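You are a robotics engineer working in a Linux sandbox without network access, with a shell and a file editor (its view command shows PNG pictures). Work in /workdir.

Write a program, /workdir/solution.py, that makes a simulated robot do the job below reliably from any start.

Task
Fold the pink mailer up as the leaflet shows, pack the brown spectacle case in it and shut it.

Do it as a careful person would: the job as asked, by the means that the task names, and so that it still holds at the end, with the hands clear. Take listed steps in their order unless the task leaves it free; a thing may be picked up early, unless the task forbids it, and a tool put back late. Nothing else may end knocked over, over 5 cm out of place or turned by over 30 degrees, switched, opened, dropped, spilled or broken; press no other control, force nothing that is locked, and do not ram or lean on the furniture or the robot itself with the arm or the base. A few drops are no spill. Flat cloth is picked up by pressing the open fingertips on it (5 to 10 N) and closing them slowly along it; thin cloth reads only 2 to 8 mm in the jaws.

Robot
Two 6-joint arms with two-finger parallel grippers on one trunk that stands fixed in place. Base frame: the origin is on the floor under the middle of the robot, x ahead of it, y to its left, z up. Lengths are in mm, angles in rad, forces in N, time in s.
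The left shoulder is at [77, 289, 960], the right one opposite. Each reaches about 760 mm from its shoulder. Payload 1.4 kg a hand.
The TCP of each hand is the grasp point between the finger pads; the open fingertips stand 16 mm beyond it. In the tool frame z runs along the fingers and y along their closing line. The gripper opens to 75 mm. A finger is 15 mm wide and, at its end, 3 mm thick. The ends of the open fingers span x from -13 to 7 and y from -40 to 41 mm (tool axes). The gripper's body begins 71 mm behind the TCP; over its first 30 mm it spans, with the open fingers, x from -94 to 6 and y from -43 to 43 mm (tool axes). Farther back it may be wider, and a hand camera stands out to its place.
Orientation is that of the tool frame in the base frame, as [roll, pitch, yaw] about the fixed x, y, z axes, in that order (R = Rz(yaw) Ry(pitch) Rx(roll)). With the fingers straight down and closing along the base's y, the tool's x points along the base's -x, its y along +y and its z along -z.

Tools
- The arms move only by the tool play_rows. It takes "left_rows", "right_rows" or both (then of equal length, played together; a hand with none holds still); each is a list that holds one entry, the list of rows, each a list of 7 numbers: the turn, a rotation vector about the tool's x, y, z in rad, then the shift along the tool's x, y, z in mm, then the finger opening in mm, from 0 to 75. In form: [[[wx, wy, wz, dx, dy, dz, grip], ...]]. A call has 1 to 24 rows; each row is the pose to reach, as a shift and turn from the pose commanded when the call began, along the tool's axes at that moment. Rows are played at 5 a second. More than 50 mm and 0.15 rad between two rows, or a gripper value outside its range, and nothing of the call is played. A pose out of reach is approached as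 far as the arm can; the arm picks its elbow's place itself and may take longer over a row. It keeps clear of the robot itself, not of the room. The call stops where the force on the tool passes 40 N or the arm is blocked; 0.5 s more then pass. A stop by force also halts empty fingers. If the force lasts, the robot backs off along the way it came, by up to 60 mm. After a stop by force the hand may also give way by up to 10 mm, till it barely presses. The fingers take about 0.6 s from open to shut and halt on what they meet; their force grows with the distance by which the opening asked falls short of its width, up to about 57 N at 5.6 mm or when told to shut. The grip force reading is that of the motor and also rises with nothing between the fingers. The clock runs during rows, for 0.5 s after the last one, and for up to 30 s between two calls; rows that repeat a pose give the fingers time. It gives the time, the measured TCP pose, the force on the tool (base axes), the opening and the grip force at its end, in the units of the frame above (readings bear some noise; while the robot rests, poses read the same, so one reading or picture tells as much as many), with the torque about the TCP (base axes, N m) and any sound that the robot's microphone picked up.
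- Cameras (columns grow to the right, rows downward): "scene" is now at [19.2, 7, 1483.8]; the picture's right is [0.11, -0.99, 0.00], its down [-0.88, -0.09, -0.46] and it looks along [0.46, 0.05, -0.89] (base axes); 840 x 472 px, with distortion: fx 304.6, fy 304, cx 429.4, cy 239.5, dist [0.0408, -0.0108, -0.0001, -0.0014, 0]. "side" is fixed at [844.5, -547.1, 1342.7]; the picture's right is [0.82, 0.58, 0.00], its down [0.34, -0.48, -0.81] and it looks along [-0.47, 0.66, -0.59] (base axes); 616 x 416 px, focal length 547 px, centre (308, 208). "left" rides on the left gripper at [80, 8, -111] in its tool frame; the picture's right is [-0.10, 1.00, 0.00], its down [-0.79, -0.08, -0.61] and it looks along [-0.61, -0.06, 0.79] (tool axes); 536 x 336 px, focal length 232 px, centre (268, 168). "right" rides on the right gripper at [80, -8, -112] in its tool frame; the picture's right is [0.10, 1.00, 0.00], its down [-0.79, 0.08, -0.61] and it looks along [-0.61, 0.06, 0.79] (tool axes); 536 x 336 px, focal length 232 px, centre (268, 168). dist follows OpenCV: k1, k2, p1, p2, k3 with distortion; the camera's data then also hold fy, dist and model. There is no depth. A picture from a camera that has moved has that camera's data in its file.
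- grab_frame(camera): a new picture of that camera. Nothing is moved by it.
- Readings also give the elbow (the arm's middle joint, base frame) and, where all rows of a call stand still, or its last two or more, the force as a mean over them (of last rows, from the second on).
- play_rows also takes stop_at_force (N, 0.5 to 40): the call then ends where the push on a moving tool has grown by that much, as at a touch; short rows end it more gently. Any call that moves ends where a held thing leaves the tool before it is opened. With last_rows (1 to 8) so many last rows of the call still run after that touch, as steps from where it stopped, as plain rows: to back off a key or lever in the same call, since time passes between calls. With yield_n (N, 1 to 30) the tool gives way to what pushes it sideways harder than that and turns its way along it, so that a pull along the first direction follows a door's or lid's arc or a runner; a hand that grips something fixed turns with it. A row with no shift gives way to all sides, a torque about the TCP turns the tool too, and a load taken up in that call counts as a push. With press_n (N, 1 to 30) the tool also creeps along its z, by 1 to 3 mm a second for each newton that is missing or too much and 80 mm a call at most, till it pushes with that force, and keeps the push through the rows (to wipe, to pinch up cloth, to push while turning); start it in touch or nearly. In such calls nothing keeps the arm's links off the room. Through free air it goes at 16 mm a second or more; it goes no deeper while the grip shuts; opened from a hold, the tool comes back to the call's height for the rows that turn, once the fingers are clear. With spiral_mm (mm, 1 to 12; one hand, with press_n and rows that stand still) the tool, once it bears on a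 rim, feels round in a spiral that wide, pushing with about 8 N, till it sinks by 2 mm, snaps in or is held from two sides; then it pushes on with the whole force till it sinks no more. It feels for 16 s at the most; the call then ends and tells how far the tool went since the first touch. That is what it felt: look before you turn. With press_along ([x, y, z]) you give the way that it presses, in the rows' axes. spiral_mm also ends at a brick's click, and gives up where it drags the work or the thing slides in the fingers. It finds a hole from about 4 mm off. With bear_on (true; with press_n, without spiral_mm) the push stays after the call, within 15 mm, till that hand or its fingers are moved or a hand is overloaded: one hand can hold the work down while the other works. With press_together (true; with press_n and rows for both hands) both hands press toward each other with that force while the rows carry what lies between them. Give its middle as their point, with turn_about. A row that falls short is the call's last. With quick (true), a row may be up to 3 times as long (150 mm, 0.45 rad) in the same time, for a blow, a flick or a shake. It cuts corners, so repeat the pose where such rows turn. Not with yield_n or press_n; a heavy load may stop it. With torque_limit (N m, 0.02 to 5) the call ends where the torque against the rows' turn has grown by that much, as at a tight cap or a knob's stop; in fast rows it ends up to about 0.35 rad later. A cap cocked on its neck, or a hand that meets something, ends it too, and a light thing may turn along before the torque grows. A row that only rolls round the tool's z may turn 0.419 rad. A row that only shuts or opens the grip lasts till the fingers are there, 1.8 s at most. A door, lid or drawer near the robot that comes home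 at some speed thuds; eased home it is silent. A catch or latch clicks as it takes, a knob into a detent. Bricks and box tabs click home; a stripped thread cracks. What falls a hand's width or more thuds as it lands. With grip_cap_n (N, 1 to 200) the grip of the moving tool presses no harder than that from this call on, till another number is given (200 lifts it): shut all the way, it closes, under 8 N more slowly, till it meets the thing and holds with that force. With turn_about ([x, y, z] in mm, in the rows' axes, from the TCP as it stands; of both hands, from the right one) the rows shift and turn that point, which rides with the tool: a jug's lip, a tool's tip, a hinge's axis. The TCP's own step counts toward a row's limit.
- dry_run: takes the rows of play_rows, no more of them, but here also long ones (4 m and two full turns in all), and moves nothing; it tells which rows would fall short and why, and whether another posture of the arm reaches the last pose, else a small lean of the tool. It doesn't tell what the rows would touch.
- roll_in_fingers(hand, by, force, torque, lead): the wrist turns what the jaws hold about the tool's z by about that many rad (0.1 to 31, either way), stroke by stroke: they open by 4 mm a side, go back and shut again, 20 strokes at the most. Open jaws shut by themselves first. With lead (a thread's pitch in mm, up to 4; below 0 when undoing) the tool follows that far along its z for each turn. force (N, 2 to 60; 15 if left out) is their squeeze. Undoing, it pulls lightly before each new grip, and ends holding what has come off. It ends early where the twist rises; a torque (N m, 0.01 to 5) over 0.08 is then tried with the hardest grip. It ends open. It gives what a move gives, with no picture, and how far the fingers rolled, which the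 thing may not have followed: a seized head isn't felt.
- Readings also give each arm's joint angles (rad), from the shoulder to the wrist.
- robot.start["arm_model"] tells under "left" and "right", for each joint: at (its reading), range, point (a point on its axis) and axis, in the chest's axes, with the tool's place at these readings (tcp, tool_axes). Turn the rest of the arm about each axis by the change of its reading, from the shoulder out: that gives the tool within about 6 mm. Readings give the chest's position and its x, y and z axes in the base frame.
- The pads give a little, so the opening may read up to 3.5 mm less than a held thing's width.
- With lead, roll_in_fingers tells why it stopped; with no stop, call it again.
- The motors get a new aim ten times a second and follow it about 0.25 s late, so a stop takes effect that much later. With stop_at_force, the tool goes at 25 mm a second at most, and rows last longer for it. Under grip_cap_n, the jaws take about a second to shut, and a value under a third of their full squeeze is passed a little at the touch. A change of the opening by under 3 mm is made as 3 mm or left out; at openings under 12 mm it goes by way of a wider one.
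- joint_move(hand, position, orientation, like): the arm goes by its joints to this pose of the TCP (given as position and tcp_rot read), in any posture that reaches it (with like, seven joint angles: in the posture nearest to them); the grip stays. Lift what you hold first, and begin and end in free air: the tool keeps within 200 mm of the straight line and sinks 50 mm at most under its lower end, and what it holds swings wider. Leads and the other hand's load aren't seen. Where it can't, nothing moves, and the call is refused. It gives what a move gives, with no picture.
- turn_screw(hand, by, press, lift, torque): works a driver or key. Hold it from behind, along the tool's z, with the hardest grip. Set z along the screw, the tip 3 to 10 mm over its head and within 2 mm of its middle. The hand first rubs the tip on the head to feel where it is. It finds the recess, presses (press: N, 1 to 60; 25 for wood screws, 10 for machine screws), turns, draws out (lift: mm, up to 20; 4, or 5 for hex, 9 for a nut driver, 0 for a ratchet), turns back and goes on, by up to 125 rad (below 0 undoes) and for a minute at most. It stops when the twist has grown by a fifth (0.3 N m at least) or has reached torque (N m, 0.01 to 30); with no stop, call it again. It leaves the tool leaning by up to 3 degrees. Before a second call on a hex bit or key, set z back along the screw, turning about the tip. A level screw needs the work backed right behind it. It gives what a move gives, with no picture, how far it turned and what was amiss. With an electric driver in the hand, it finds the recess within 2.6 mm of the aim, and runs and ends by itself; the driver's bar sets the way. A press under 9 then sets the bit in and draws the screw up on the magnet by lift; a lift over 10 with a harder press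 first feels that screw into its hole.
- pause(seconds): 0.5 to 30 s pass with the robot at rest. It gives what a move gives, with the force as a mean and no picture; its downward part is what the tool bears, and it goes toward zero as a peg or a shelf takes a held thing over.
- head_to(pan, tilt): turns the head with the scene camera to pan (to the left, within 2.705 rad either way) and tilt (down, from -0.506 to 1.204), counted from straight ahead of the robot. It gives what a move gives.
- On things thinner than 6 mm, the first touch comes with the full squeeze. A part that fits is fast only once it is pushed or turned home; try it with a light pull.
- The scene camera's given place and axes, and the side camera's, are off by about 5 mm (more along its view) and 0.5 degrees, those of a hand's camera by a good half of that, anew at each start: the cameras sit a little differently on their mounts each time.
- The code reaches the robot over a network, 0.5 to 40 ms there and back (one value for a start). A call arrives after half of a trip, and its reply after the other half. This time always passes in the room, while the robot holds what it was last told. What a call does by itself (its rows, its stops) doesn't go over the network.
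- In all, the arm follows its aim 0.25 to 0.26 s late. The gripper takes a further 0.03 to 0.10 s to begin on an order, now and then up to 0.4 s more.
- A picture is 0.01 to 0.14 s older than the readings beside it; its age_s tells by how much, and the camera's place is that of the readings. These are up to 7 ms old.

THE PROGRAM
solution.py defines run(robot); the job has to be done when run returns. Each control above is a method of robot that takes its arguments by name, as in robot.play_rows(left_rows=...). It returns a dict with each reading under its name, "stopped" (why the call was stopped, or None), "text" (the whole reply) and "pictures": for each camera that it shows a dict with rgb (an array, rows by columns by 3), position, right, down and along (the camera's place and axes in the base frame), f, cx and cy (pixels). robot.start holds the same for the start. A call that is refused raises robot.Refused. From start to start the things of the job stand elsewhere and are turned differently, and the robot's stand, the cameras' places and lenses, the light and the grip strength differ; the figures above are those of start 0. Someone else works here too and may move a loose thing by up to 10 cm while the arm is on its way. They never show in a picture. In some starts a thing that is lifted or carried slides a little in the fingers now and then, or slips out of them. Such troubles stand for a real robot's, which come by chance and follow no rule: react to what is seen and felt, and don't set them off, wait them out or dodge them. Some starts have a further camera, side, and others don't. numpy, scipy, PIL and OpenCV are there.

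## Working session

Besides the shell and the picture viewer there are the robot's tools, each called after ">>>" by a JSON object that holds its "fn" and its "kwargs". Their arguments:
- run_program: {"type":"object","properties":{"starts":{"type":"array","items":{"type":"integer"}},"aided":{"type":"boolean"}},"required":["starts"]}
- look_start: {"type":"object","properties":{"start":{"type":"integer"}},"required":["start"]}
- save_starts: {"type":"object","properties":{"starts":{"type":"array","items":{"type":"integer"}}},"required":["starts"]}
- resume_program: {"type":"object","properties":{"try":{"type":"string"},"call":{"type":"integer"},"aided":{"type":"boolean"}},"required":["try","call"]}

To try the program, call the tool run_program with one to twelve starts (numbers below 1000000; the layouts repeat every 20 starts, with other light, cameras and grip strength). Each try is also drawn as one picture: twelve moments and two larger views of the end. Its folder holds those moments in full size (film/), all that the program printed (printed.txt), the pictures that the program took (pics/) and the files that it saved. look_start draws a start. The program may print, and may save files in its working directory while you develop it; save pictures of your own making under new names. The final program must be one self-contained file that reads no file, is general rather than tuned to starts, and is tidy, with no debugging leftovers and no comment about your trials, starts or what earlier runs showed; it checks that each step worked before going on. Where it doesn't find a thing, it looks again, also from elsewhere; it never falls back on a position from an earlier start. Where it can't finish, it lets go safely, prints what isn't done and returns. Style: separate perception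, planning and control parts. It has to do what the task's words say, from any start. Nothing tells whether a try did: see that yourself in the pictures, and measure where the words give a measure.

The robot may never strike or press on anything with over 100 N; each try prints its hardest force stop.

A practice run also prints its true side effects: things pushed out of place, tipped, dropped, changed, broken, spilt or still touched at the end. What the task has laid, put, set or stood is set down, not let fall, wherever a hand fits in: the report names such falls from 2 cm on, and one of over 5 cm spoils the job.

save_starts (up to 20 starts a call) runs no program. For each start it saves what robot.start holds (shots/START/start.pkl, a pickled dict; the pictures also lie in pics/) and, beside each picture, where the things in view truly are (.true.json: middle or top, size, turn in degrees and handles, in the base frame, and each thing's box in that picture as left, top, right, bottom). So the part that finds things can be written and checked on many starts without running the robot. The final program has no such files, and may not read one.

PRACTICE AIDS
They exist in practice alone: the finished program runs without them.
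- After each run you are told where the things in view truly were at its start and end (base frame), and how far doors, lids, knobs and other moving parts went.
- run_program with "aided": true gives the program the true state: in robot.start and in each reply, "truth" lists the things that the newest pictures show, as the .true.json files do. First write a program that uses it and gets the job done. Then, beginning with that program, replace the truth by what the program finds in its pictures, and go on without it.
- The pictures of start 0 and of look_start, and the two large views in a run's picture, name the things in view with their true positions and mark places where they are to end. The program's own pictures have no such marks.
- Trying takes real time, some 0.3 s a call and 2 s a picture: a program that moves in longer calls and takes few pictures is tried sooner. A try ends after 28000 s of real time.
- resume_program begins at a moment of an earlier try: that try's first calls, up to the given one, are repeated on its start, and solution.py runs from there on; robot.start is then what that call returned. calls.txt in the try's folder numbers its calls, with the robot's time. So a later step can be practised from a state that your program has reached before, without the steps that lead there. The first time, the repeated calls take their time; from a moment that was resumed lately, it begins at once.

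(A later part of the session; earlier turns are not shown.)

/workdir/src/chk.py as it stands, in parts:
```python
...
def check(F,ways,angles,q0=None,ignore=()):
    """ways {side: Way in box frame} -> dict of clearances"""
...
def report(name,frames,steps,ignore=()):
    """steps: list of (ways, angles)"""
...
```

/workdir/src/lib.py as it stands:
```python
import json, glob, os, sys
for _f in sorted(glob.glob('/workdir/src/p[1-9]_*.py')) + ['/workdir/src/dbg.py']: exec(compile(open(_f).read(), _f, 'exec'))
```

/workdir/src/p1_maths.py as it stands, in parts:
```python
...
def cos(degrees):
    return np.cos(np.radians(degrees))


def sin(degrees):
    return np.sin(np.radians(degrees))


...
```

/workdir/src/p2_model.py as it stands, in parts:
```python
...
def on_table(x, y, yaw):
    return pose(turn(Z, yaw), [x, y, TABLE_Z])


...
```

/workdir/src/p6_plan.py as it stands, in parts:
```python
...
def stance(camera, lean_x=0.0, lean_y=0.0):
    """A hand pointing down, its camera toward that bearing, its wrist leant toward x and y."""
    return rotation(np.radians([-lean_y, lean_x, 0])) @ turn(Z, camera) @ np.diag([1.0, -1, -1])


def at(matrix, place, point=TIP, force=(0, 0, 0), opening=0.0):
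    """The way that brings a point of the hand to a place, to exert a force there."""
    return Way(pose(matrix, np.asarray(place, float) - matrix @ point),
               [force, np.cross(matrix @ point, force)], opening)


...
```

```bash
cd /workdir/src; cat >> chk.py <<'EOF'
from scipy.optimize import minimize
FR=[on_table(410,-25,-70),on_table(425,85,-70)]
def margin(frames,steps,ignore,cap=22):
    v=[]
    for F in frames:
        q=None
        for ways,angles in steps:
            o,qq=check(F,ways,angles,q,ignore);q={**Q0,**(q or {}),**qq}
            v+=[x*(2.5 if ':' in k else 2 if 'tab' in k else 1) for k,x in o.items() if not any(k.endswith(i) for i in ignore)]
    v=np.minimum(np.array(v),cap+20);return -6*np.log(np.exp(-np.maximum(v,-60)/6).sum())
def optimise(name,build,x0,scale,ignore=(),frames=None,n=120,pen=lambda x:0):
    frames=frames or FR;x=np.array(x0,float);sc=np.array(scale,float);rng=np.random.default_rng(0)
    f=lambda x:margin(frames,build(x),ignore)-pen(x);best=f(x);s=1.
    for k in range(n):
        y=x+sc*s*rng.normal(size=len(x))*(rng.random(len(x))<.5);v=f(y)
        if v>best:x,best,s=y,v,min(s*1.3,1.5)
        else:s=max(s*.95,.25)
    report(f'{name} {x.round(0).astype(int).tolist()} {best:.0f}',frames,build(x),ignore);return x
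EOF
cat > /tmp/d3.py <<'EOF'
exec(open('/workdir/src/chk.py').read())
def front(x):
    camH,hlx,hly,hx,cam,lx,ly2,dx=x
    hold=at(stance(camH,hlx,hly),[hx,10,2.8]);st=[]
    for a,ly in((4,-42),(60,-40),(110,ly2),(152,ly2)):
        st.append((dict(left=hold,right=at(stance(cam,lx,ly),[hx+np.clip(dx,-40,40),-56.5-38*cos(a),38*sin(a)])),{'front':max(a,20)}))
    return st
def back(x):
    camH,hlx,hly,hx,cam,cam0,lx,ly1,ly2,px=x
    hold=at(stance(camH,hlx,hly),[np.clip(hx,-20,45),-20,2.8]);st=[];px=np.clip(px,-50,0)
    st.append((dict(right=hold,left=at(stance(cam0,-52,0),[-122,178,3])),{'front':80}))
    for a,r,l,ly in((45,100,lx,ly1),(75,68,lx,ly1),(112,66,lx,ly2),(152,66,lx,0)):
        w=dict(left=at(stance(cam,l,ly),[px,56.5+r*cos(a)+4*sin(a),r*sin(a)-4*cos(a)]))
        if a<120:w['right']=hold
        st.append((w,{'front':80,'back':a+(15 if a<50 else 0),'lid':6}))
    return st
if sys.argv[1]=='f':
    for x0 in([270,-25,18,-20,0,20,-30,40],[180,-25,18,-20,0,20,-30,40]): optimise('front',front,x0,[20,8,8,15,20,8,8,10],('r:front',),n=150)
else:
    for x0 in([270,30,-20,20,180,270,-25,40,20,-30],[270,30,-20,20,240,270,-25,40,20,-30]): optimise('back',back,x0,[20,8,8,15,20,20,8,8,8,10],('l:lid','l:left wing'),n=130)
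EOF
(python3 /tmp/d3.py f > /tmp/o1 &  python3 /tmp/d3.py b > /tmp/o2; wait); cat /tmp/o1 /tmp/o2
```

```text
== front [220, -36, 24, 35, -63, 5, -43, 74] 7
  (410,-25,-70) ltab=18@0 rlim=15@0 rbeam=16@0 rtab=11@0 r:front=-5@0
  (425,85,-70) ltab=18@0 rtab=11@0 r:front=-5@0
== front [234, -39, 27, 17, -61, 7, -37, 49] 5
  (410,-25,-70) ltab=15@0 rlim=16@0 rbeam=14@0 rtab=10@0 r:front=-6@0
  (425,85,-70) ltab=15@0 rtab=10@0 r:front=-6@0
== back [226, 48, -25, 38, 183, 293, -29, 25, 37, -6] -54
  (410,-25,-70) rtab=-14@0 r:front=-3@0 r:right front ear=-15@0 llim=-39@1 ltab=-16@0 l:lid=-14@2 l:tuck=-13@2 l:back=7@3 r:right back ear=-1@3 r:right wing=-0@3
  (425,85,-70) rtab=-14@0 r:front=-3@0 r:right front ear=-15@0 llim=-41@1 ltab=-16@0 l:lid=-14@2 l:tuck=-13@2 l:back=7@3 r:right back ear=-1@3 r:right wing=-0@3
== back [246, 56, -19, 70, 264, 282, -45, 7, 0, -33] -37
  (410,-25,-70) rtab=-6@0 r:right front ear=-6@0 ltab=-3@0 l:lid=-9@2 l:tuck=-8@2 l:left wing=-8@2 r:right back ear=-9@3 r:right wing=-10@3 r:back=6@3 l:back=7@4
  (425,85,-70) rtab=-6@0 r:right front ear=-6@0 ltab=-3@0 l:lid=-9@2 l:tuck=-8@2 l:left wing=-8@2 r:right back ear=-9@3 r:right wing=-10@3 r:back=6@3 l:back=7@4
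```

```bash
cd /workdir/src; cat > /tmp/d3.py <<'EOF'
exec(open('/workdir/src/chk.py').read())
def front(x):
    camH,hlx,hly,hx,lx,ly2,dx,hy=x
    hold=at(stance(camH,hlx,hly),[hx,min(hy,20),2.8]);st=[]
    for a,ly in((4,-42),(60,-40),(110,ly2),(152,ly2)):
        st.append((dict(left=hold,right=at(stance(0,lx,ly),[hx+np.clip(dx,-45,45),-56.5-38*cos(a),38*sin(a)])),{'front':max(a,20),'back':80,'lid':5}))
    return st
def back(x):
    camH,hlx,hly,hx,cam,lx,ly1,ly2=x
    hold=at(stance(camH,hlx,hly),[np.clip(hx,-60,-20),-20,2.8]);st=[]
    for a,r,l,ly in((20,70,-52,0),(45,70,lx,ly1),(75,70,lx,ly1),(120,70,lx,ly2),(152,70,lx,ly2)):
        w=dict(left=at(stance(cam,l,ly),[-75,56.5+r*cos(a)+6*sin(a),r*sin(a)-6*cos(a)]))
        if a<125:w['right']=hold
        st.append((w,{'front':20,'back':a+(12 if a<50 else 0),'lid':4,'left wing':40}))
    return st
if sys.argv[1]=='f':
    for x0 in([180,-35,5,-10,15,-35,40,15],[240,-35,5,-10,15,-35,40,15]): optimise('front',front,x0,[20,8,8,15,8,8,10,5],('r:front',),n=120)
else:
    for x0 in([0,10,-35,-30,270,-60,5,5],[300,10,-35,-30,270,-60,5,5]): optimise('back',back,x0,[20,8,8,15,15,8,8,8],('l:lid','l:left wing','l:back'),n=110)
EOF
(python3 /tmp/d3.py f > /tmp/o1 &  python3 /tmp/d3.py b > /tmp/o2; wait); cat /tmp/o1 /tmp/o2
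```

```text
== front [184, -25, -10, 23, 33, -51, 63, 21] -12
  (410,-25,-70) rlim=5@0 rbeam=-10@0 rtab=5@0 r:front=-6@0 r:right front ear=7@0 arms=16@3 l:front=4@2
  (425,85,-70) rlim=23@0 rbeam=13@0 rtab=5@0 r:front=-6@0 r:right front ear=7@0 arms=16@3 l:front=4@2
== front [273, -19, 35, -23, 12, -21, 15, 51] -55
  (410,-25,-70) llim=3@0 ltab=-14@0 l:back=-11@0 l:lid=-16@0 l:left back ear=2@0 l:left wing=-8@0 rlim=19@0 rbeam=-27@0 rtab=18@0 r:front=-5@0 arms=5@3
  (425,85,-70) llim=0@0 ltab=-14@0 l:back=-11@0 l:lid=-16@0 l:left back ear=2@0 l:left wing=-8@0 rbeam=-27@0 rtab=18@0 r:front=-5@0 arms=5@3
== back [12, 14, -33, -18, 237, -60, 10, 9] 8
  (410,-25,-70) ltab=18@0 l:lid=-8@0 l:tuck=7@0 l:left wing=-16@0 rtab=22@0 l:back=8@2
  (425,85,-70) llim=24@1 ltab=18@0 l:lid=-8@0 l:tuck=7@0 l:left wing=-16@0 rtab=22@0 l:back=8@2
== back [373, 17, -35, -98, 243, -56, -5, 26] 3
  (410,-25,-70) llim=24@3 ltab=24@0 l:lid=-5@0 l:tuck=6@0 l:left wing=-16@0 rbeam=19@0 rtab=21@0 r:left wing=6@3
  (425,85,-70) llim=24@4 ltab=24@0 l:lid=-5@0 l:tuck=6@0 l:left wing=-16@0 rtab=21@0 r:left wing=6@3
```

```bash
cd /workdir/src; ls -la; wc -l *.py; cat mk; cat p1_maths.py p2_model.py
```

```text
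total 88
drwxr-xr-x 2 agent agent  4096 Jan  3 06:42 .
drwxr-xr-x 9 agent agent  4096 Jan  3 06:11 ..
-rw-r--r-- 1 agent agent  4686 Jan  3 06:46 chk.py
-rw-r--r-- 1 agent agent  3076 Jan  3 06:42 dbg.py
-rw-r--r-- 1 agent agent   105 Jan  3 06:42 dbg_run.py
-rw-r--r-- 1 agent agent   153 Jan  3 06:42 lib.py
-rwxr-xr-x 1 agent agent   121 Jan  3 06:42 mk
-rw-r--r-- 1 agent agent  1924 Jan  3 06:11 p1_maths.py
-rw-r--r-- 1 agent agent  4296 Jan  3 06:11 p2_model.py
-rw-r--r-- 1 agent agent  4118 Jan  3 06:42 p3_arm.py
-rw-r--r-- 1 agent agent 10774 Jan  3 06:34 p4_vision.py
-rw-r--r-- 1 agent agent  6759 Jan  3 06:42 p5_control.py
-rw-r--r-- 1 agent agent  3987 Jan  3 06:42 p6_plan.py
-rw-r--r-- 1 agent agent  2704 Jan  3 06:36 p7_job.py
-rw-r--r-- 1 agent agent  1320 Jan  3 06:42 x_a.py
-rw-r--r-- 1 agent agent  1781 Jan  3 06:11 x_cal.py
   76 chk.py
   39 dbg.py
    4 dbg_run.py
    2 lib.py
   79 p1_maths.py
  104 p2_model.py
   91 p3_arm.py
  221 p4_vision.py
  137 p5_control.py
   92 p6_plan.py
   61 p7_job.py
   17 x_a.py
   24 x_cal.py
  947 total
#!/bin/sh
cd /workdir/src; cat p[1-9]_*.py dbg.py dbg_run.py "$@" > ../solution.py; python3 -m py_compile ../solution.py
"""Fold a roll-end mailer, pack a spectacle case in it and shut it, with two arms.

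Lengths are in mm, forces in N; angles are in degrees, but for the joints (rad).
The mailer's frame has its origin on the table under the middle of the base,
x toward the mailer's right, y toward its lid and z up.
"""
import cv2
import numpy as np
from scipy.ndimage import map_coordinates
from scipy.optimize import least_squares
from scipy.spatial.transform import Rotation

# ------------------------------------------------------------------ maths

X, Y, Z = np.eye(3)


def unit(v):
    v = np.asarray(v, float)
    return v / np.linalg.norm(v)


def cos(degrees):
    return np.cos(np.radians(degrees))


def sin(degrees):
    return np.sin(np.radians(degrees))


def rotation(vector):
    """The matrix of a rotation vector in rad."""
    return cv2.Rodrigues(np.asarray(vector, float))[0]


def turn(axis, degrees):
    return rotation(np.asarray(axis) * np.radians(degrees))


def rotation_vector(matrix):
    return Rotation.from_matrix(matrix).as_rotvec()


def pose(matrix, position):
    result = np.eye(4)
    result[:3, :3], result[:3, 3] = matrix, position
    return result


def inverse(frame):
    return pose(frame[:3, :3].T, -frame[:3, :3].T @ frame[:3, 3])


def apply(frame, points):
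    return np.asarray(points, float) @ frame[:3, :3].T + frame[:3, 3]


def nudge(change):
    """The pose for a turn (three values in degrees) and a shift (three values)."""
    return pose(rotation(np.radians(change[:3])), change[3:6])


def difference(a, b):
    """The nudge that leads from pose a to pose b."""
    step = inverse(a) @ b
    return np.r_[np.degrees(rotation_vector(step[:3, :3])), step[:3, 3]]


def between(a, b, share):
    return a @ nudge(difference(a, b) * share)


def heading(frame):
    return np.degrees(np.arctan2(frame[1, 0], frame[0, 0]))


def wrap(degrees):
    return (degrees + 180) % 360 - 180


# ------------------------------------------------------------------ the mailer

TABLE_Z = 740.0
BOARD = 2.8


def on_table(x, y, yaw):
    return pose(turn(Z, yaw), [x, y, TABLE_Z])


def blank_panels():
    """name: (parent, a point on the crease, way out from the crease, outline), all flat."""
    def mirrored(half):
        return half + [(-x, y) for x, y in half[::-1]]

    notch = [(10 * sin(a), -108 + 10 * cos(a)) for a in (15, 40, 65, 90)]
    tuck = [(84, 217.5), (84, 242), (82, 251), (77, 257.5), (70, 261.5), (62, 262.5)]
    ear = [(95, 58.5), (146, 59), (149, 62), (149, 90), (137, 98), (124, 104), (95, 106.5)]
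    wing = [(87.5, 110.5), (100, 115), (111, 124), (124, 142), (130.5, 159), (130.5, 196),
            (87.5, 211)]
    panels = {
        "base": (None, None, None, mirrored([(98, -56.5), (98, 56.5)])),
        "front": ("base", -56.5 * Y, -Y, mirrored(notch + [(95, -108), (95, -56.5)])),
        "back": ("base", 56.5 * Y, Y, mirrored([(95, 56.5), (95, 107.5)])),
        "lid": ("back", 107.5 * Y, Y, mirrored([(87.5, 107.5), (87.5, 217.5)])),
        "tuck": ("lid", 217.5 * Y, Y, mirrored(tuck)),
    }
    for side, s in (("left", -1), ("right", 1)):
        def add(name, parent, x, outline, t=1):
            outline = [(s * a, t * b) for a, b in outline][::s * t]
            panels[f"{side} {name}"] = (parent, s * x * X, s * X, outline)

        add("outer", "base", 98, [(98, -56.5), (149.5, -56.5), (149.5, 56.5), (98, 56.5)])
        add("top", f"{side} outer", 149.5, [(149.5, -55), (156.5, -54), (156.5, 54), (149.5, 55)])
        add("inner", f"{side} top", 156.5,
            [(156.5, -54), (206.5, -51.5), (206.5, 51.5), (156.5, 54)])
        add("front ear", "front", 95, ear, -1)
        add("back ear", "back", 95, ear)
        add("wing", "lid", 87.5, wing)
    return panels


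PANELS = blank_panels()
NAMES = list(PANELS)
BLANK_REACH = 280


def panel_poses(angles):
    """Takes each panel's flat coordinates (z from mid-board) into the mailer's frame."""
    poses = {"base": pose(np.eye(3), Z * BOARD / 2)}
    for name, (parent, crease, out, _) in PANELS.items():
        if parent:
            fold = turn((out[1], -out[0], 0), angles.get(name, 0))
            poses[name] = poses[parent] @ pose(fold, crease - fold @ crease)
    return np.array(list(poses.values()))


def blank_map():
    """The flat blank at 2 px a mm, each panel drawn with its index, -1 around it."""
    labels = np.full((4 * BLANK_REACH,) * 2, -1, np.int32)
    for index, panel in enumerate(PANELS.values()):
        corners = np.round((np.array(panel[3]) + BLANK_REACH) * 2).astype(np.int32)
        cv2.fillPoly(labels, [corners], index)
    return labels


def blank_edges():
    """Points along every panel's outline: panel index, place and outward normal."""
    indices, points, normals = [], [], []
    for index, panel in enumerate(PANELS.values()):
        corners = np.c_[panel[3], np.zeros(len(panel[3]))]
        for a, b in zip(corners, np.roll(corners, -1, 0)):
            count = max(1, int(np.linalg.norm(b - a) / 4))
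            for share in (np.arange(count) + 0.5) / count:
                indices.append(index)
                points.append(a + (b - a) * share)
                normals.append(unit(np.cross(b - a, Z)))
    return np.array(indices), np.array(points), np.array(normals)


BLANK_MAP = blank_map()
EDGE_PANEL, EDGE_POINT, EDGE_NORMAL = blank_edges()


def panel_at(points):
    """The panel index at flat coordinates, -1 off the blank."""
    cells = np.clip(np.round((points[..., :2] + BLANK_REACH) * 2), 0, len(BLANK_MAP) - 1)
    cells = cells.astype(int)
    return BLANK_MAP[cells[..., 1], cells[..., 0]]


def first_hit(poses, eye, points):
    """For sight lines from the eye through the points: the first panel met, or -1."""
    nearest, hit = np.full(len(points), np.inf), np.full(len(points), -1)
    for index, frame in enumerate(poses):
        local = inverse(frame)
        start = apply(local, eye)
        way = apply(local, points) - start
        depth = (np.sign(start[2]) * BOARD / 2 - start[2]) / np.where(way[:, 2] == 0, 1e-9, way[:, 2])
        met = (depth > 0) & (depth < nearest) & (panel_at(start + way * depth[:, None]) == index)
        nearest[met], hit[met] = depth[met], index
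    return hit
```

```bash
cd /workdir/src; cat p3_arm.py p5_control.py
```

```text
# ------------------------------------------------------------------ the arms' model

SIDES = {"left": 1, "right": -1}
OPEN = 75.0
TIP = np.array([2.0, 0, 16])
APEXES = np.array([[4.3, -40.2, 16], [4.3, 40.2, 16]])
STIFFNESS = np.array([80, 80, 80, 10, 10, 10.0])
BACKLASH = np.radians([0.14, 0.05, 0.03, 0.04, 0.07, 0.05])


class Arm:
    """Kinematics of one arm, with the errors that its own camera has shown."""
    JOINTS = [0, 1, 3, 4, 5, 6]
    ERROR_SPREAD = np.array([0.8, 0.8, 0.8, 2, 2, 4, 0.3, 0.3, 0.3, 2, 2, 4])

    def __init__(self, start, side):
        model = start["arm_model"][side]
        chest = pose(np.array(start["chest axes"]).T, start["chest position"])
        self.side = side
        self.home = np.array(model["at"])[self.JOINTS]
        self.limits = np.array(model["range"])[self.JOINTS].T + [[0.05], [-0.05]]
        self.points = apply(chest, np.array(model["point"])[self.JOINTS])
        self.axes = [unit(chest[:3, :3] @ model["axis"][j]) for j in self.JOINTS]
        tool = Rotation.from_matrix(np.array(model["tool_axes"]).T).as_matrix()
        self.tool = chest @ pose(tool, model["tcp"])
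        self.errors = np.zeros(len(self.ERROR_SPREAD))
        self.mount = inverse(read_pose(start, side)) @ camera_pose(start["pictures"][side])

    def chain(self, joints):
        """The tool's pose, and a point on each joint's axis with its direction."""
        frame, points, axes = np.eye(4), [], []
        for point, axis, angle in zip(self.points, self.axes, joints - self.home):
            points.append(apply(frame, point))
            axes.append(frame[:3, :3] @ axis)
            step = rotation(axis * angle)
            frame = frame @ pose(step, point - step @ point)
        return frame @ self.tool, np.array(points), np.array(axes)

    def jacobian(self, joints):
        frame, points, axes = self.chain(joints)
        return frame, np.vstack([np.cross(axes, frame[:3, 3] - points).T, axes.T])

    def true_pose(self, joints):
        return self.chain(joints + np.radians(self.errors[:6]))[0]

    def true_mount(self):
        return self.mount @ nudge(self.errors[6:])

    def true_camera(self, joints):
        return self.true_pose(joints) @ self.true_mount()

    def solve(self, goal, joints, true=True):
        """The joint readings nearest to the given ones for a pose, and by how much they miss."""
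        weights = np.array([1, 1, 1, 200, 200, 200.0])
        for _ in range(40):
            frame, jacobian = self.jacobian(joints + true * np.radians(self.errors[:6]))
            miss = weights * np.r_[goal[:3, 3] - frame[:3, 3],
                                   rotation_vector(goal[:3, :3] @ frame[:3, :3].T)]
            if np.linalg.norm(miss) < 0.05:
                break
            jacobian = jacobian * weights[:, None]
            step = np.linalg.solve(jacobian.T @ jacobian + 25 * np.eye(6), jacobian.T @ miss)
            joints = np.clip(joints + step * min(1, 0.4 / np.abs(step).max()), *self.limits)
        return joints, np.linalg.norm(miss)

    def read_joints(self, reading):
        joints = np.array(reading[f"{self.side}_joint angles"])[self.JOINTS]
        return self.solve(read_pose(reading, self.side), joints, true=False)[0]


def read_pose(reading, side):
    return pose(Rotation.from_euler("xyz", reading[f"{side}_tcp_rot"]).as_matrix(),
                reading[f"{side}_position"])


def camera_pose(picture):
    axes = np.c_[picture["right"], picture["down"], picture["along"]]
    return pose(Rotation.from_matrix(axes).as_matrix(), picture["position"])


def finger_corners(side, opening):
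    """The hull of one finger in the tool's frame; side is +1 or -1 along its y."""
    sections = ((16, -2, 2.5), (0, -15, 6), (-20, -33, 14), (-40, -59, 22), (-56, -92, 28))
    return np.array([(x, side * (opening / 2 + y), z)
                     for z, back, thick in sections for x in (back, 8) for y in (0, thick)])


PALM = np.array([(x, y, z) for x in (-100, 10) for y in (-45, 45) for z in (-56, -90)])
CAMERA_BODY = np.array([(x, y, z) for x in (55, 100) for y in (-30, 30) for z in (-84, -135)])


# ------------------------------------------------------------------ control


class Trouble(Exception):
    """A step of the job can't be done."""


NO_LOAD = np.zeros((2, 3))


class Way:
    """One stage of a hand's path: its pose, the force and torque it exerts, and its opening."""

    def __init__(self, tool, load=NO_LOAD, opening=None):
        self.tool, self.load, self.opening = tool, np.array(load, float), opening

    def raised(self, height):
        return Way(pose(np.eye(3), Z * height) @ self.tool, opening=self.opening)


class Hands:
    """Moves both soft arms, making up for their sag, their friction and the loads wanted."""
    FRICTION = np.radians([0.36, 0.72, 0.5, 0.36, 0.48, 0.36])
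    SAG = np.radians([0, 0.05, -0.12, 0.03, -0.03, 0])

    def __init__(self, robot):
        self.robot, self.reading = robot, robot.start
        self.arms = {side: Arm(robot.start, side) for side in SIDES}
        self.commanded = {side: read_pose(robot.start, side) for side in SIDES}
        self.sense = {side: np.zeros(6) for side in SIDES}
        self.aim = {side: self.joints(side) for side in SIDES}
        self.goal = dict(self.aim)
        self.load = dict.fromkeys(SIDES, NO_LOAD)
        self.opening = dict.fromkeys(SIDES, OPEN)
        self.astray = set()

    def joints(self, side):
        return self.arms[side].read_joints(self.reading) - BACKLASH * self.sense[side]

    def tool(self, side):
        return self.arms[side].true_pose(self.joints(side))

    def width(self, side):
        return self.reading[f"{side}_grip_width"]

    def trace(self, side, frame, ways, step):
        """The joint angles, load and opening at even steps along straight stages."""
        arm, joints = self.arms[side], self.goal[side]
        last, stages = Way(arm.true_pose(joints), self.load[side], self.opening[side]), []
        for way in ways:
            way = Way(frame @ way.tool, way.load @ frame[:3, :3].T,
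                      last.opening if way.opening is None else way.opening)
            change = difference(last.tool, way.tool)
            count = 1 + int(max(np.linalg.norm(change[3:]) / step, np.linalg.norm(change[:3]) / 7,
                                np.linalg.norm(way.load[0] - last.load[0]) / 4,
                                abs(way.opening - last.opening) / 25))
            for share in np.arange(1, count + 1) / count:
                joints, miss = arm.solve(last.tool @ nudge(change * share), joints)
                if miss > 3:
                    raise Trouble(f"the {side} hand can't reach its place")
                stages.append((joints, last.load + (way.load - last.load) * share,
                               last.opening + (way.opening - last.opening) * share))
            last = way
        return stages

    def follow(self, side, frame, ways, step=12, grip=None, **options):
        """The hand passes through the ways, which are given in the frame."""
        stages = self.trace(side, frame, ways, step)
        if grip is not None:
            stages = [(joints, load, grip) for joints, load, _ in stages]
        self.play({side: stages}, **options)

    def grip(self, side, opening, cap=200, rows=3):
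        self.play({side: [(self.goal[side], self.load[side], opening)] * rows}, grip_cap_n=cap)

    def swing(self, **goals):
        """Each hand named goes by its joints to a (joint angles, opening), in free air."""
        paths = {}
        for side, (joints, opening) in goals.items():
            if side in self.astray:
                self.set_anew(side)
            count = 1 + int(np.abs((joints - self.goal[side]) * [2, 2, 2, 1, 1, 1]).max() / 0.12)
            paths[side] = [(self.goal[side] + (joints - self.goal[side]) * (k + 1) / count,
                            NO_LOAD, opening) for k in range(count)]
        self.play(paths)

    def set_anew(self, side):
        """After a move that fell short, gives the arm a known aim again: just above itself."""
        arm = self.arms[side]
        tool = pose(np.eye(3), Z * 10) @ read_pose(self.reading, side)
        self.reading = self.robot.joint_move(
            hand=side, position=tool[:3, 3].tolist(), like=self.reading[f"{side}_joint angles"],
            orientation=Rotation.from_matrix(tool[:3, :3]).as_euler("xyz").tolist())
        self.commanded[side], self.sense[side] = tool, np.zeros(6)
        self.aim[side] = self.goal[side] = arm.solve(tool, self.joints(side), true=False)[0]
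        self.astray.discard(side)

    def aims(self, side, stages):
        """What to ask of the joints so that they come to the stages' angles and loads."""
        arm, result = self.arms[side], []
        for joints, load, opening in stages:
            change = joints - self.goal[side]
            self.sense[side] = np.where(np.abs(change) > 0.001, np.sign(change), self.sense[side])
            lead = arm.jacobian(joints)[1].T @ load.ravel() / 1000 / STIFFNESS
            aim = np.clip(joints + lead + self.FRICTION * self.sense[side] + self.SAG, *arm.limits)
            change = difference(arm.chain(self.aim[side])[0], arm.chain(aim)[0])
            count = 1 + int(max(np.linalg.norm(change[3:]) / 45, np.linalg.norm(change[:3]) / 8))
            result += [(arm.chain(self.aim[side] + (aim - self.aim[side]) * (k + 1) / count)[0],
                        opening) for k in range(count)]
            self.aim[side], self.goal[side] = aim, joints
            self.load[side], self.opening[side] = load, opening
        return result

    def play(self, paths, **options):
        paths = {side: self.aims(side, stages) for side, stages in paths.items()}
        length = max(map(len, paths.values()))
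        for first in range(0, length, 24):
            rows = {}
            for side, path in paths.items():
                part = [path[max((k + 1) * len(path) // length - 1, 0)]
                        for k in range(first, min(first + 24, length))]
                steps = [difference(self.commanded[side], tool) for tool, _ in part]
                rows[f"{side}_rows"] = [[[*np.radians(step[:3]).tolist(), *step[3:].tolist(),
                                          float(opening)] for step, (_, opening) in zip(steps, part)]]
                self.commanded[side] = part[-1][0]
            self.reading = self.robot.play_rows(**rows, **options)
            self.check(paths)

    def check(self, sides):
        extra = [l for l in self.reading['text'].split('\n') if not l.startswith(('clock', 'left_', 'right_', 'chest', 'head', 'left joints', 'right joints'))]
        if extra or self.reading['stopped']:
            print('  !!', self.reading['stopped'], extra)
        if self.reading['stopped'] or 'out of reach' in self.reading['text']:
            self.astray.update(sides)
```

```bash
cd /workdir/src; cat p4_vision.py
```

```text
# ------------------------------------------------------------------ perception


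def image_of(picture, points):
    """The pixels at which points in the camera's frame show."""
    depth = np.maximum(points[..., 2], 1)
    x, y = points[..., 0] / depth, points[..., 1] / depth
    if "dist" in picture:
        k1, k2, p1, p2 = picture["dist"][:4]
        r2 = np.minimum(x * x + y * y, 4)
        gain = 1 + k1 * r2 + k2 * r2 * r2
        x, y = (x * gain + 2 * p1 * x * y + p2 * (r2 + 2 * x * x),
                y * gain + p1 * (r2 + 2 * y * y) + 2 * p2 * x * y)
    return np.stack([picture["cx"] + picture["f"] * x,
                     picture["cy"] + picture.get("fy", picture["f"]) * y], -1) - 0.5


class View:
    """One picture with its camera."""

    def __init__(self, picture, camera, table_colour=None):
        self.picture, self.camera = picture, camera
        self.rgb = cv2.GaussianBlur(picture["rgb"].astype(np.float32), (0, 0), 0.7) + 4
        self.chroma = np.log(self.rgb[..., [0, 2]] / self.rgb[..., [1]])
        self.free = np.ones(self.rgb.shape[:2], np.uint8)
        self.table_colour = self.find_table_colour() if table_colour is None else table_colour
        red, blue = np.moveaxis(self.chroma - self.table_colour, -1, 0)
        self.red, self.blue = red, blue
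        self.pink = np.clip(np.minimum(red / 0.2, blue / 0.13), 0, 1).astype(np.float32)

    def project(self, points):
        return image_of(self.picture, apply(inverse(self.camera), points))

    def hide(self, points):
        """Leaves out the part of the picture that the hull of the points covers."""
        local = apply(inverse(self.camera), points)
        local = local[local[:, 2] > 10]
        if len(local) > 2:
            hull = cv2.convexHull(np.round(image_of(self.picture, local)).astype(np.int32))
            cv2.fillConvexPoly(self.free, hull, 0)
            cv2.polylines(self.free, [hull], True, 0, 7)

    @staticmethod
    def sample(image, pixels, outside=0.0):
        return map_coordinates(image, [pixels[..., 1], pixels[..., 0]], order=1, cval=outside)

    def from_above(self, image, height=0.0):
        """The image as a map of the table, one cell for each point of GRID."""
        return self.sample(image.astype(np.float32), self.project(GRID + Z * height))

    def find_table_colour(self):
        green = self.from_above(self.rgb[..., 1])
        lit = green > 0.6 * np.percentile(green[green > 0], 90)
        colours = np.stack([self.from_above(self.chroma[..., k])[lit] for k in (0, 1)], -1)
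        colours = colours[np.abs(colours - [0.06, -0.14]).max(1) < 0.16]
        return np.median(colours, 0)


CELL = 4.0
GRID = np.stack(np.meshgrid(np.arange(-100, 1000, CELL), np.arange(-560, 700, CELL), [TABLE_Z],
                            indexing="ij"), -1)[:, :, 0]


def find_blank(view, yaws=range(-180, 180, 3)):
    """Matches the flat blank's shape on the table: its frame and the share of it that is seen."""
    pink = view.from_above(view.pink * view.free, BOARD)
    bare = view.from_above((np.hypot(view.red, view.blue) < 0.1) & (view.rgb[..., 1] > 70)
                           & (view.free > 0), BOARD)
    span = np.arange(-BLANK_REACH - 20, BLANK_REACH + 21, CELL)
    around = np.stack(np.meshgrid(span, span, [0], indexing="ij"), -1)[:, :, 0]
    best = (-np.inf, None)
    for yaw in yaws:
        inside = (panel_at(around @ turn(Z, yaw)) >= 0).astype(np.float32)
        ring = cv2.dilate(inside, np.ones((11, 11))) - inside
        score = (cv2.filter2D(pink, -1, inside - ring, borderType=cv2.BORDER_CONSTANT)
                 - cv2.filter2D(bare, -1, inside, borderType=cv2.BORDER_CONSTANT)) / inside.sum()
        if score.max() > best[0]:
            x, y, _ = GRID[np.unravel_index(score.argmax(), score.shape)]
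            best = (score.max(), on_table(x, y, yaw))
    return best[1], best[0]


class Outline:
    """The mailer's edges that a view should show, for a guess at its frame and angles."""

    def __init__(self, view, frame, angles):
        poses = panel_poses(angles)
        eye = apply(inverse(frame), view.camera[:3, 3])
        facing = np.sign([apply(inverse(p), eye)[2] for p in poses])
        flat = EDGE_POINT + Z * BOARD / 2 * facing[EDGE_PANEL, None]

        def place(points):
            return place_points(poses, EDGE_PANEL, points)

        def show(points):
            return view.project(apply(frame, place(points)))

        pixels = show(flat)
        along = show(flat + 0.5 * np.cross(Z, EDGE_NORMAL)) - pixels
        normals = along[:, ::-1] * [1, -1] / (np.linalg.norm(along, axis=1)[:, None] + 1e-9)
        spread = ((show(flat + 0.5 * EDGE_NORMAL) - pixels) * normals).sum(1) * 2
        normals *= np.sign(spread)[:, None]
        mm_a_pixel = 1 / np.maximum(np.abs(spread), 0.02)[:, None]
        ahead = apply(inverse(view.camera) @ frame, place(flat))[:, 2] > 20
        seen = (ahead & (np.abs(spread) > 0.1) & (view.sample(view.free, pixels) > 0)
                & (first_hit(poses, eye, place(flat - EDGE_NORMAL)) == EDGE_PANEL))
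        behind = np.maximum(*[first_hit(poses, eye, place(flat + EDGE_NORMAL * (1 + k * mm_a_pixel)))
                              for k in (1, 3)])
        self.panel, self.flat, self.behind = EDGE_PANEL[seen], flat[seen], behind[seen]
        self.pixels, self.normals = pixels[seen], normals[seen]


def place_points(poses, panels, points):
    return np.einsum("nij,nj->ni", poses[panels, :3, :3], points) + poses[panels, :3, 3]


def find_pink_rims(view, pixels, normals, reach):
    """Along each normal, the step from pink to something else: whether found, and how far off."""
    steps = np.arange(-reach - 3, reach + 3.1, 0.5)
    line = pixels[:, None] + normals[:, None] * steps[:, None]
    pink, free = view.sample(view.pink, line), view.sample(view.free, line)
    tint = view.sample(view.rgb[..., 0] - view.rgb[..., 1] * np.exp(view.table_colour[0]), line)
    inner, outer = (pink[:, :-12] + pink[:, 2:-10]) / 2, (pink[:, 12:] + pink[:, 10:-2]) / 2
    usable = (inner > 0.65) & (outer < 0.45) & (free[:, :-12] > 0) & (free[:, 12:] > 0)
    fall = np.maximum(tint[:, 5:-7] - tint[:, 7:-5], 0) * usable
    offsets = steps[6:-6]
    best = (fall * np.exp(-0.5 * (offsets / reach) ** 2)).argmax(1)
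    fall = np.maximum(tint[:, 5:-7] - tint[:, 7:-5], 0) * (np.abs(offsets - offsets[best, None]) <= 2)
    found = usable[np.arange(len(best)), best] & (fall.max(1) > 2.5)
    return found, (fall ** 2 * offsets).sum(1) / ((fall ** 2).sum(1) + 1e-9)


class Fit:
    """Lays the mailer's outline on a view.

    spread is how far its frame may be off (turns, then shifts, in its own axes);
    loose names the angles to fit as well, each with how far it may be off.
    """

    def __init__(self, view, frame, angles, spread, loose=None, reaches=(16, 8, 4, 2.5)):
        loose = loose or {}
        spread = np.r_[spread, list(loose.values())]

        def state(x):
            return frame @ nudge(x), {**angles, **{name: angles.get(name, 0) + change
                                                   for name, change in zip(loose, x[6:])}}

        x, self.share, self.count = np.zeros(len(spread)), 0.0, 0
        self.frame, self.angles, self.information = frame, angles, np.zeros((len(x), len(x)))
        for reach in reaches:
            outline = Outline(view, *state(x))
            rim = np.flatnonzero(outline.behind < 0)
            if len(rim) < 15:
                return
            found, offsets = find_pink_rims(view, outline.pixels[rim], outline.normals[rim], reach)
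            use = rim[found]
            goals = outline.pixels[use] + outline.normals[use] * offsets[found, None]
            noise = max(reach / 4, 1.0)

            def misses(x):
                now, folds = state(x)
                points = place_points(panel_poses(folds), outline.panel[use], outline.flat[use])
                return ((view.project(apply(now, points)) - goals) * outline.normals[use]).sum(1)

            for _ in range(4):
                miss = misses(x)
                slopes = np.stack([misses(x + 0.01 * e) - miss for e in np.eye(len(x))], -1) / 0.01
                weighted = slopes.T / (noise ** 2 + (2 * miss) ** 2)
                self.information = weighted @ slopes
                x = x - np.linalg.solve(self.information + np.diag(spread ** -2.0),
                                        weighted @ miss + x / spread ** 2)
        self.frame, self.angles = state(x)
        self.count = int((np.abs(misses(x)) < 1.2).sum())
        self.share = self.count / len(rim)
        self.doubt = np.sqrt(np.diag(np.linalg.inv(self.information + np.diag(spread ** -2.0))))

def find_apexes(arm, pictures):
    """The pixels at which the open fingers' dark tips end in the hand's own pictures."""
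    grey = np.median([picture["rgb"].mean(-1) for picture in pictures], 0)
    steps = np.stack(np.meshgrid(*[np.arange(-14, 14.1, 0.25)] * 2), -1)
    apexes = []
    for guess in image_of(pictures[0], apply(inverse(arm.mount), APEXES)):
        patch = View.sample(grey, guess + steps)
        dark = steps[patch < np.percentile(patch, [3, 70]).mean()]
        top = dark[dark[:, 1] < dark[:, 1].min() + 1.5]
        apexes.append(guess + [top[:, 0].mean(), top[:, 1].min()])
    return np.array(apexes)


class Sighting:
    """The flat blank as a hand's camera saw it."""

    def __init__(self, joints, view, fit):
        self.joints, self.picture = joints, view.picture
        self.blank = inverse(view.camera) @ fit.frame
        doubt = (4 * np.linalg.inv(fit.information[:6, :6] + 1e-6 * np.eye(6))
                 + np.diag([0.15] * 3 + [0.7] * 3) ** 2)
        self.weight = np.linalg.cholesky(np.linalg.inv(doubt)).T


def calibrate(arms, sightings, frame):
    """Finds both arms' errors from their sightings of the blank, and returns its frame."""
    apexes = {side: find_apexes(arm, [s.picture for s in sightings[side]])
              for side, arm in arms.items()}

    def misses(x):
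        now, result = frame @ nudge(np.r_[0, 0, x[:3], 0]), [x[:3] / [3, 10, 10]]
        for (side, arm), errors in zip(arms.items(), x[3:].reshape(2, -1)):
            arm.errors = errors
            tips = image_of(sightings[side][0].picture, apply(inverse(arm.true_mount()), APEXES))
            result += [errors / arm.ERROR_SPREAD, (tips - apexes[side]).ravel() / 0.5]
            result += [s.weight @ difference(s.blank, inverse(arm.true_camera(s.joints)) @ now)
                       for s in sightings[side]]
        return np.concatenate(result)

    guess = np.zeros(3 + 2 * len(Arm.ERROR_SPREAD))
    best = least_squares(misses, guess, loss="soft_l1", f_scale=2, max_nfev=15).x
    return frame @ nudge(np.r_[0, 0, best[:3], 0]), np.sqrt(np.mean(misses(best) ** 2))
```

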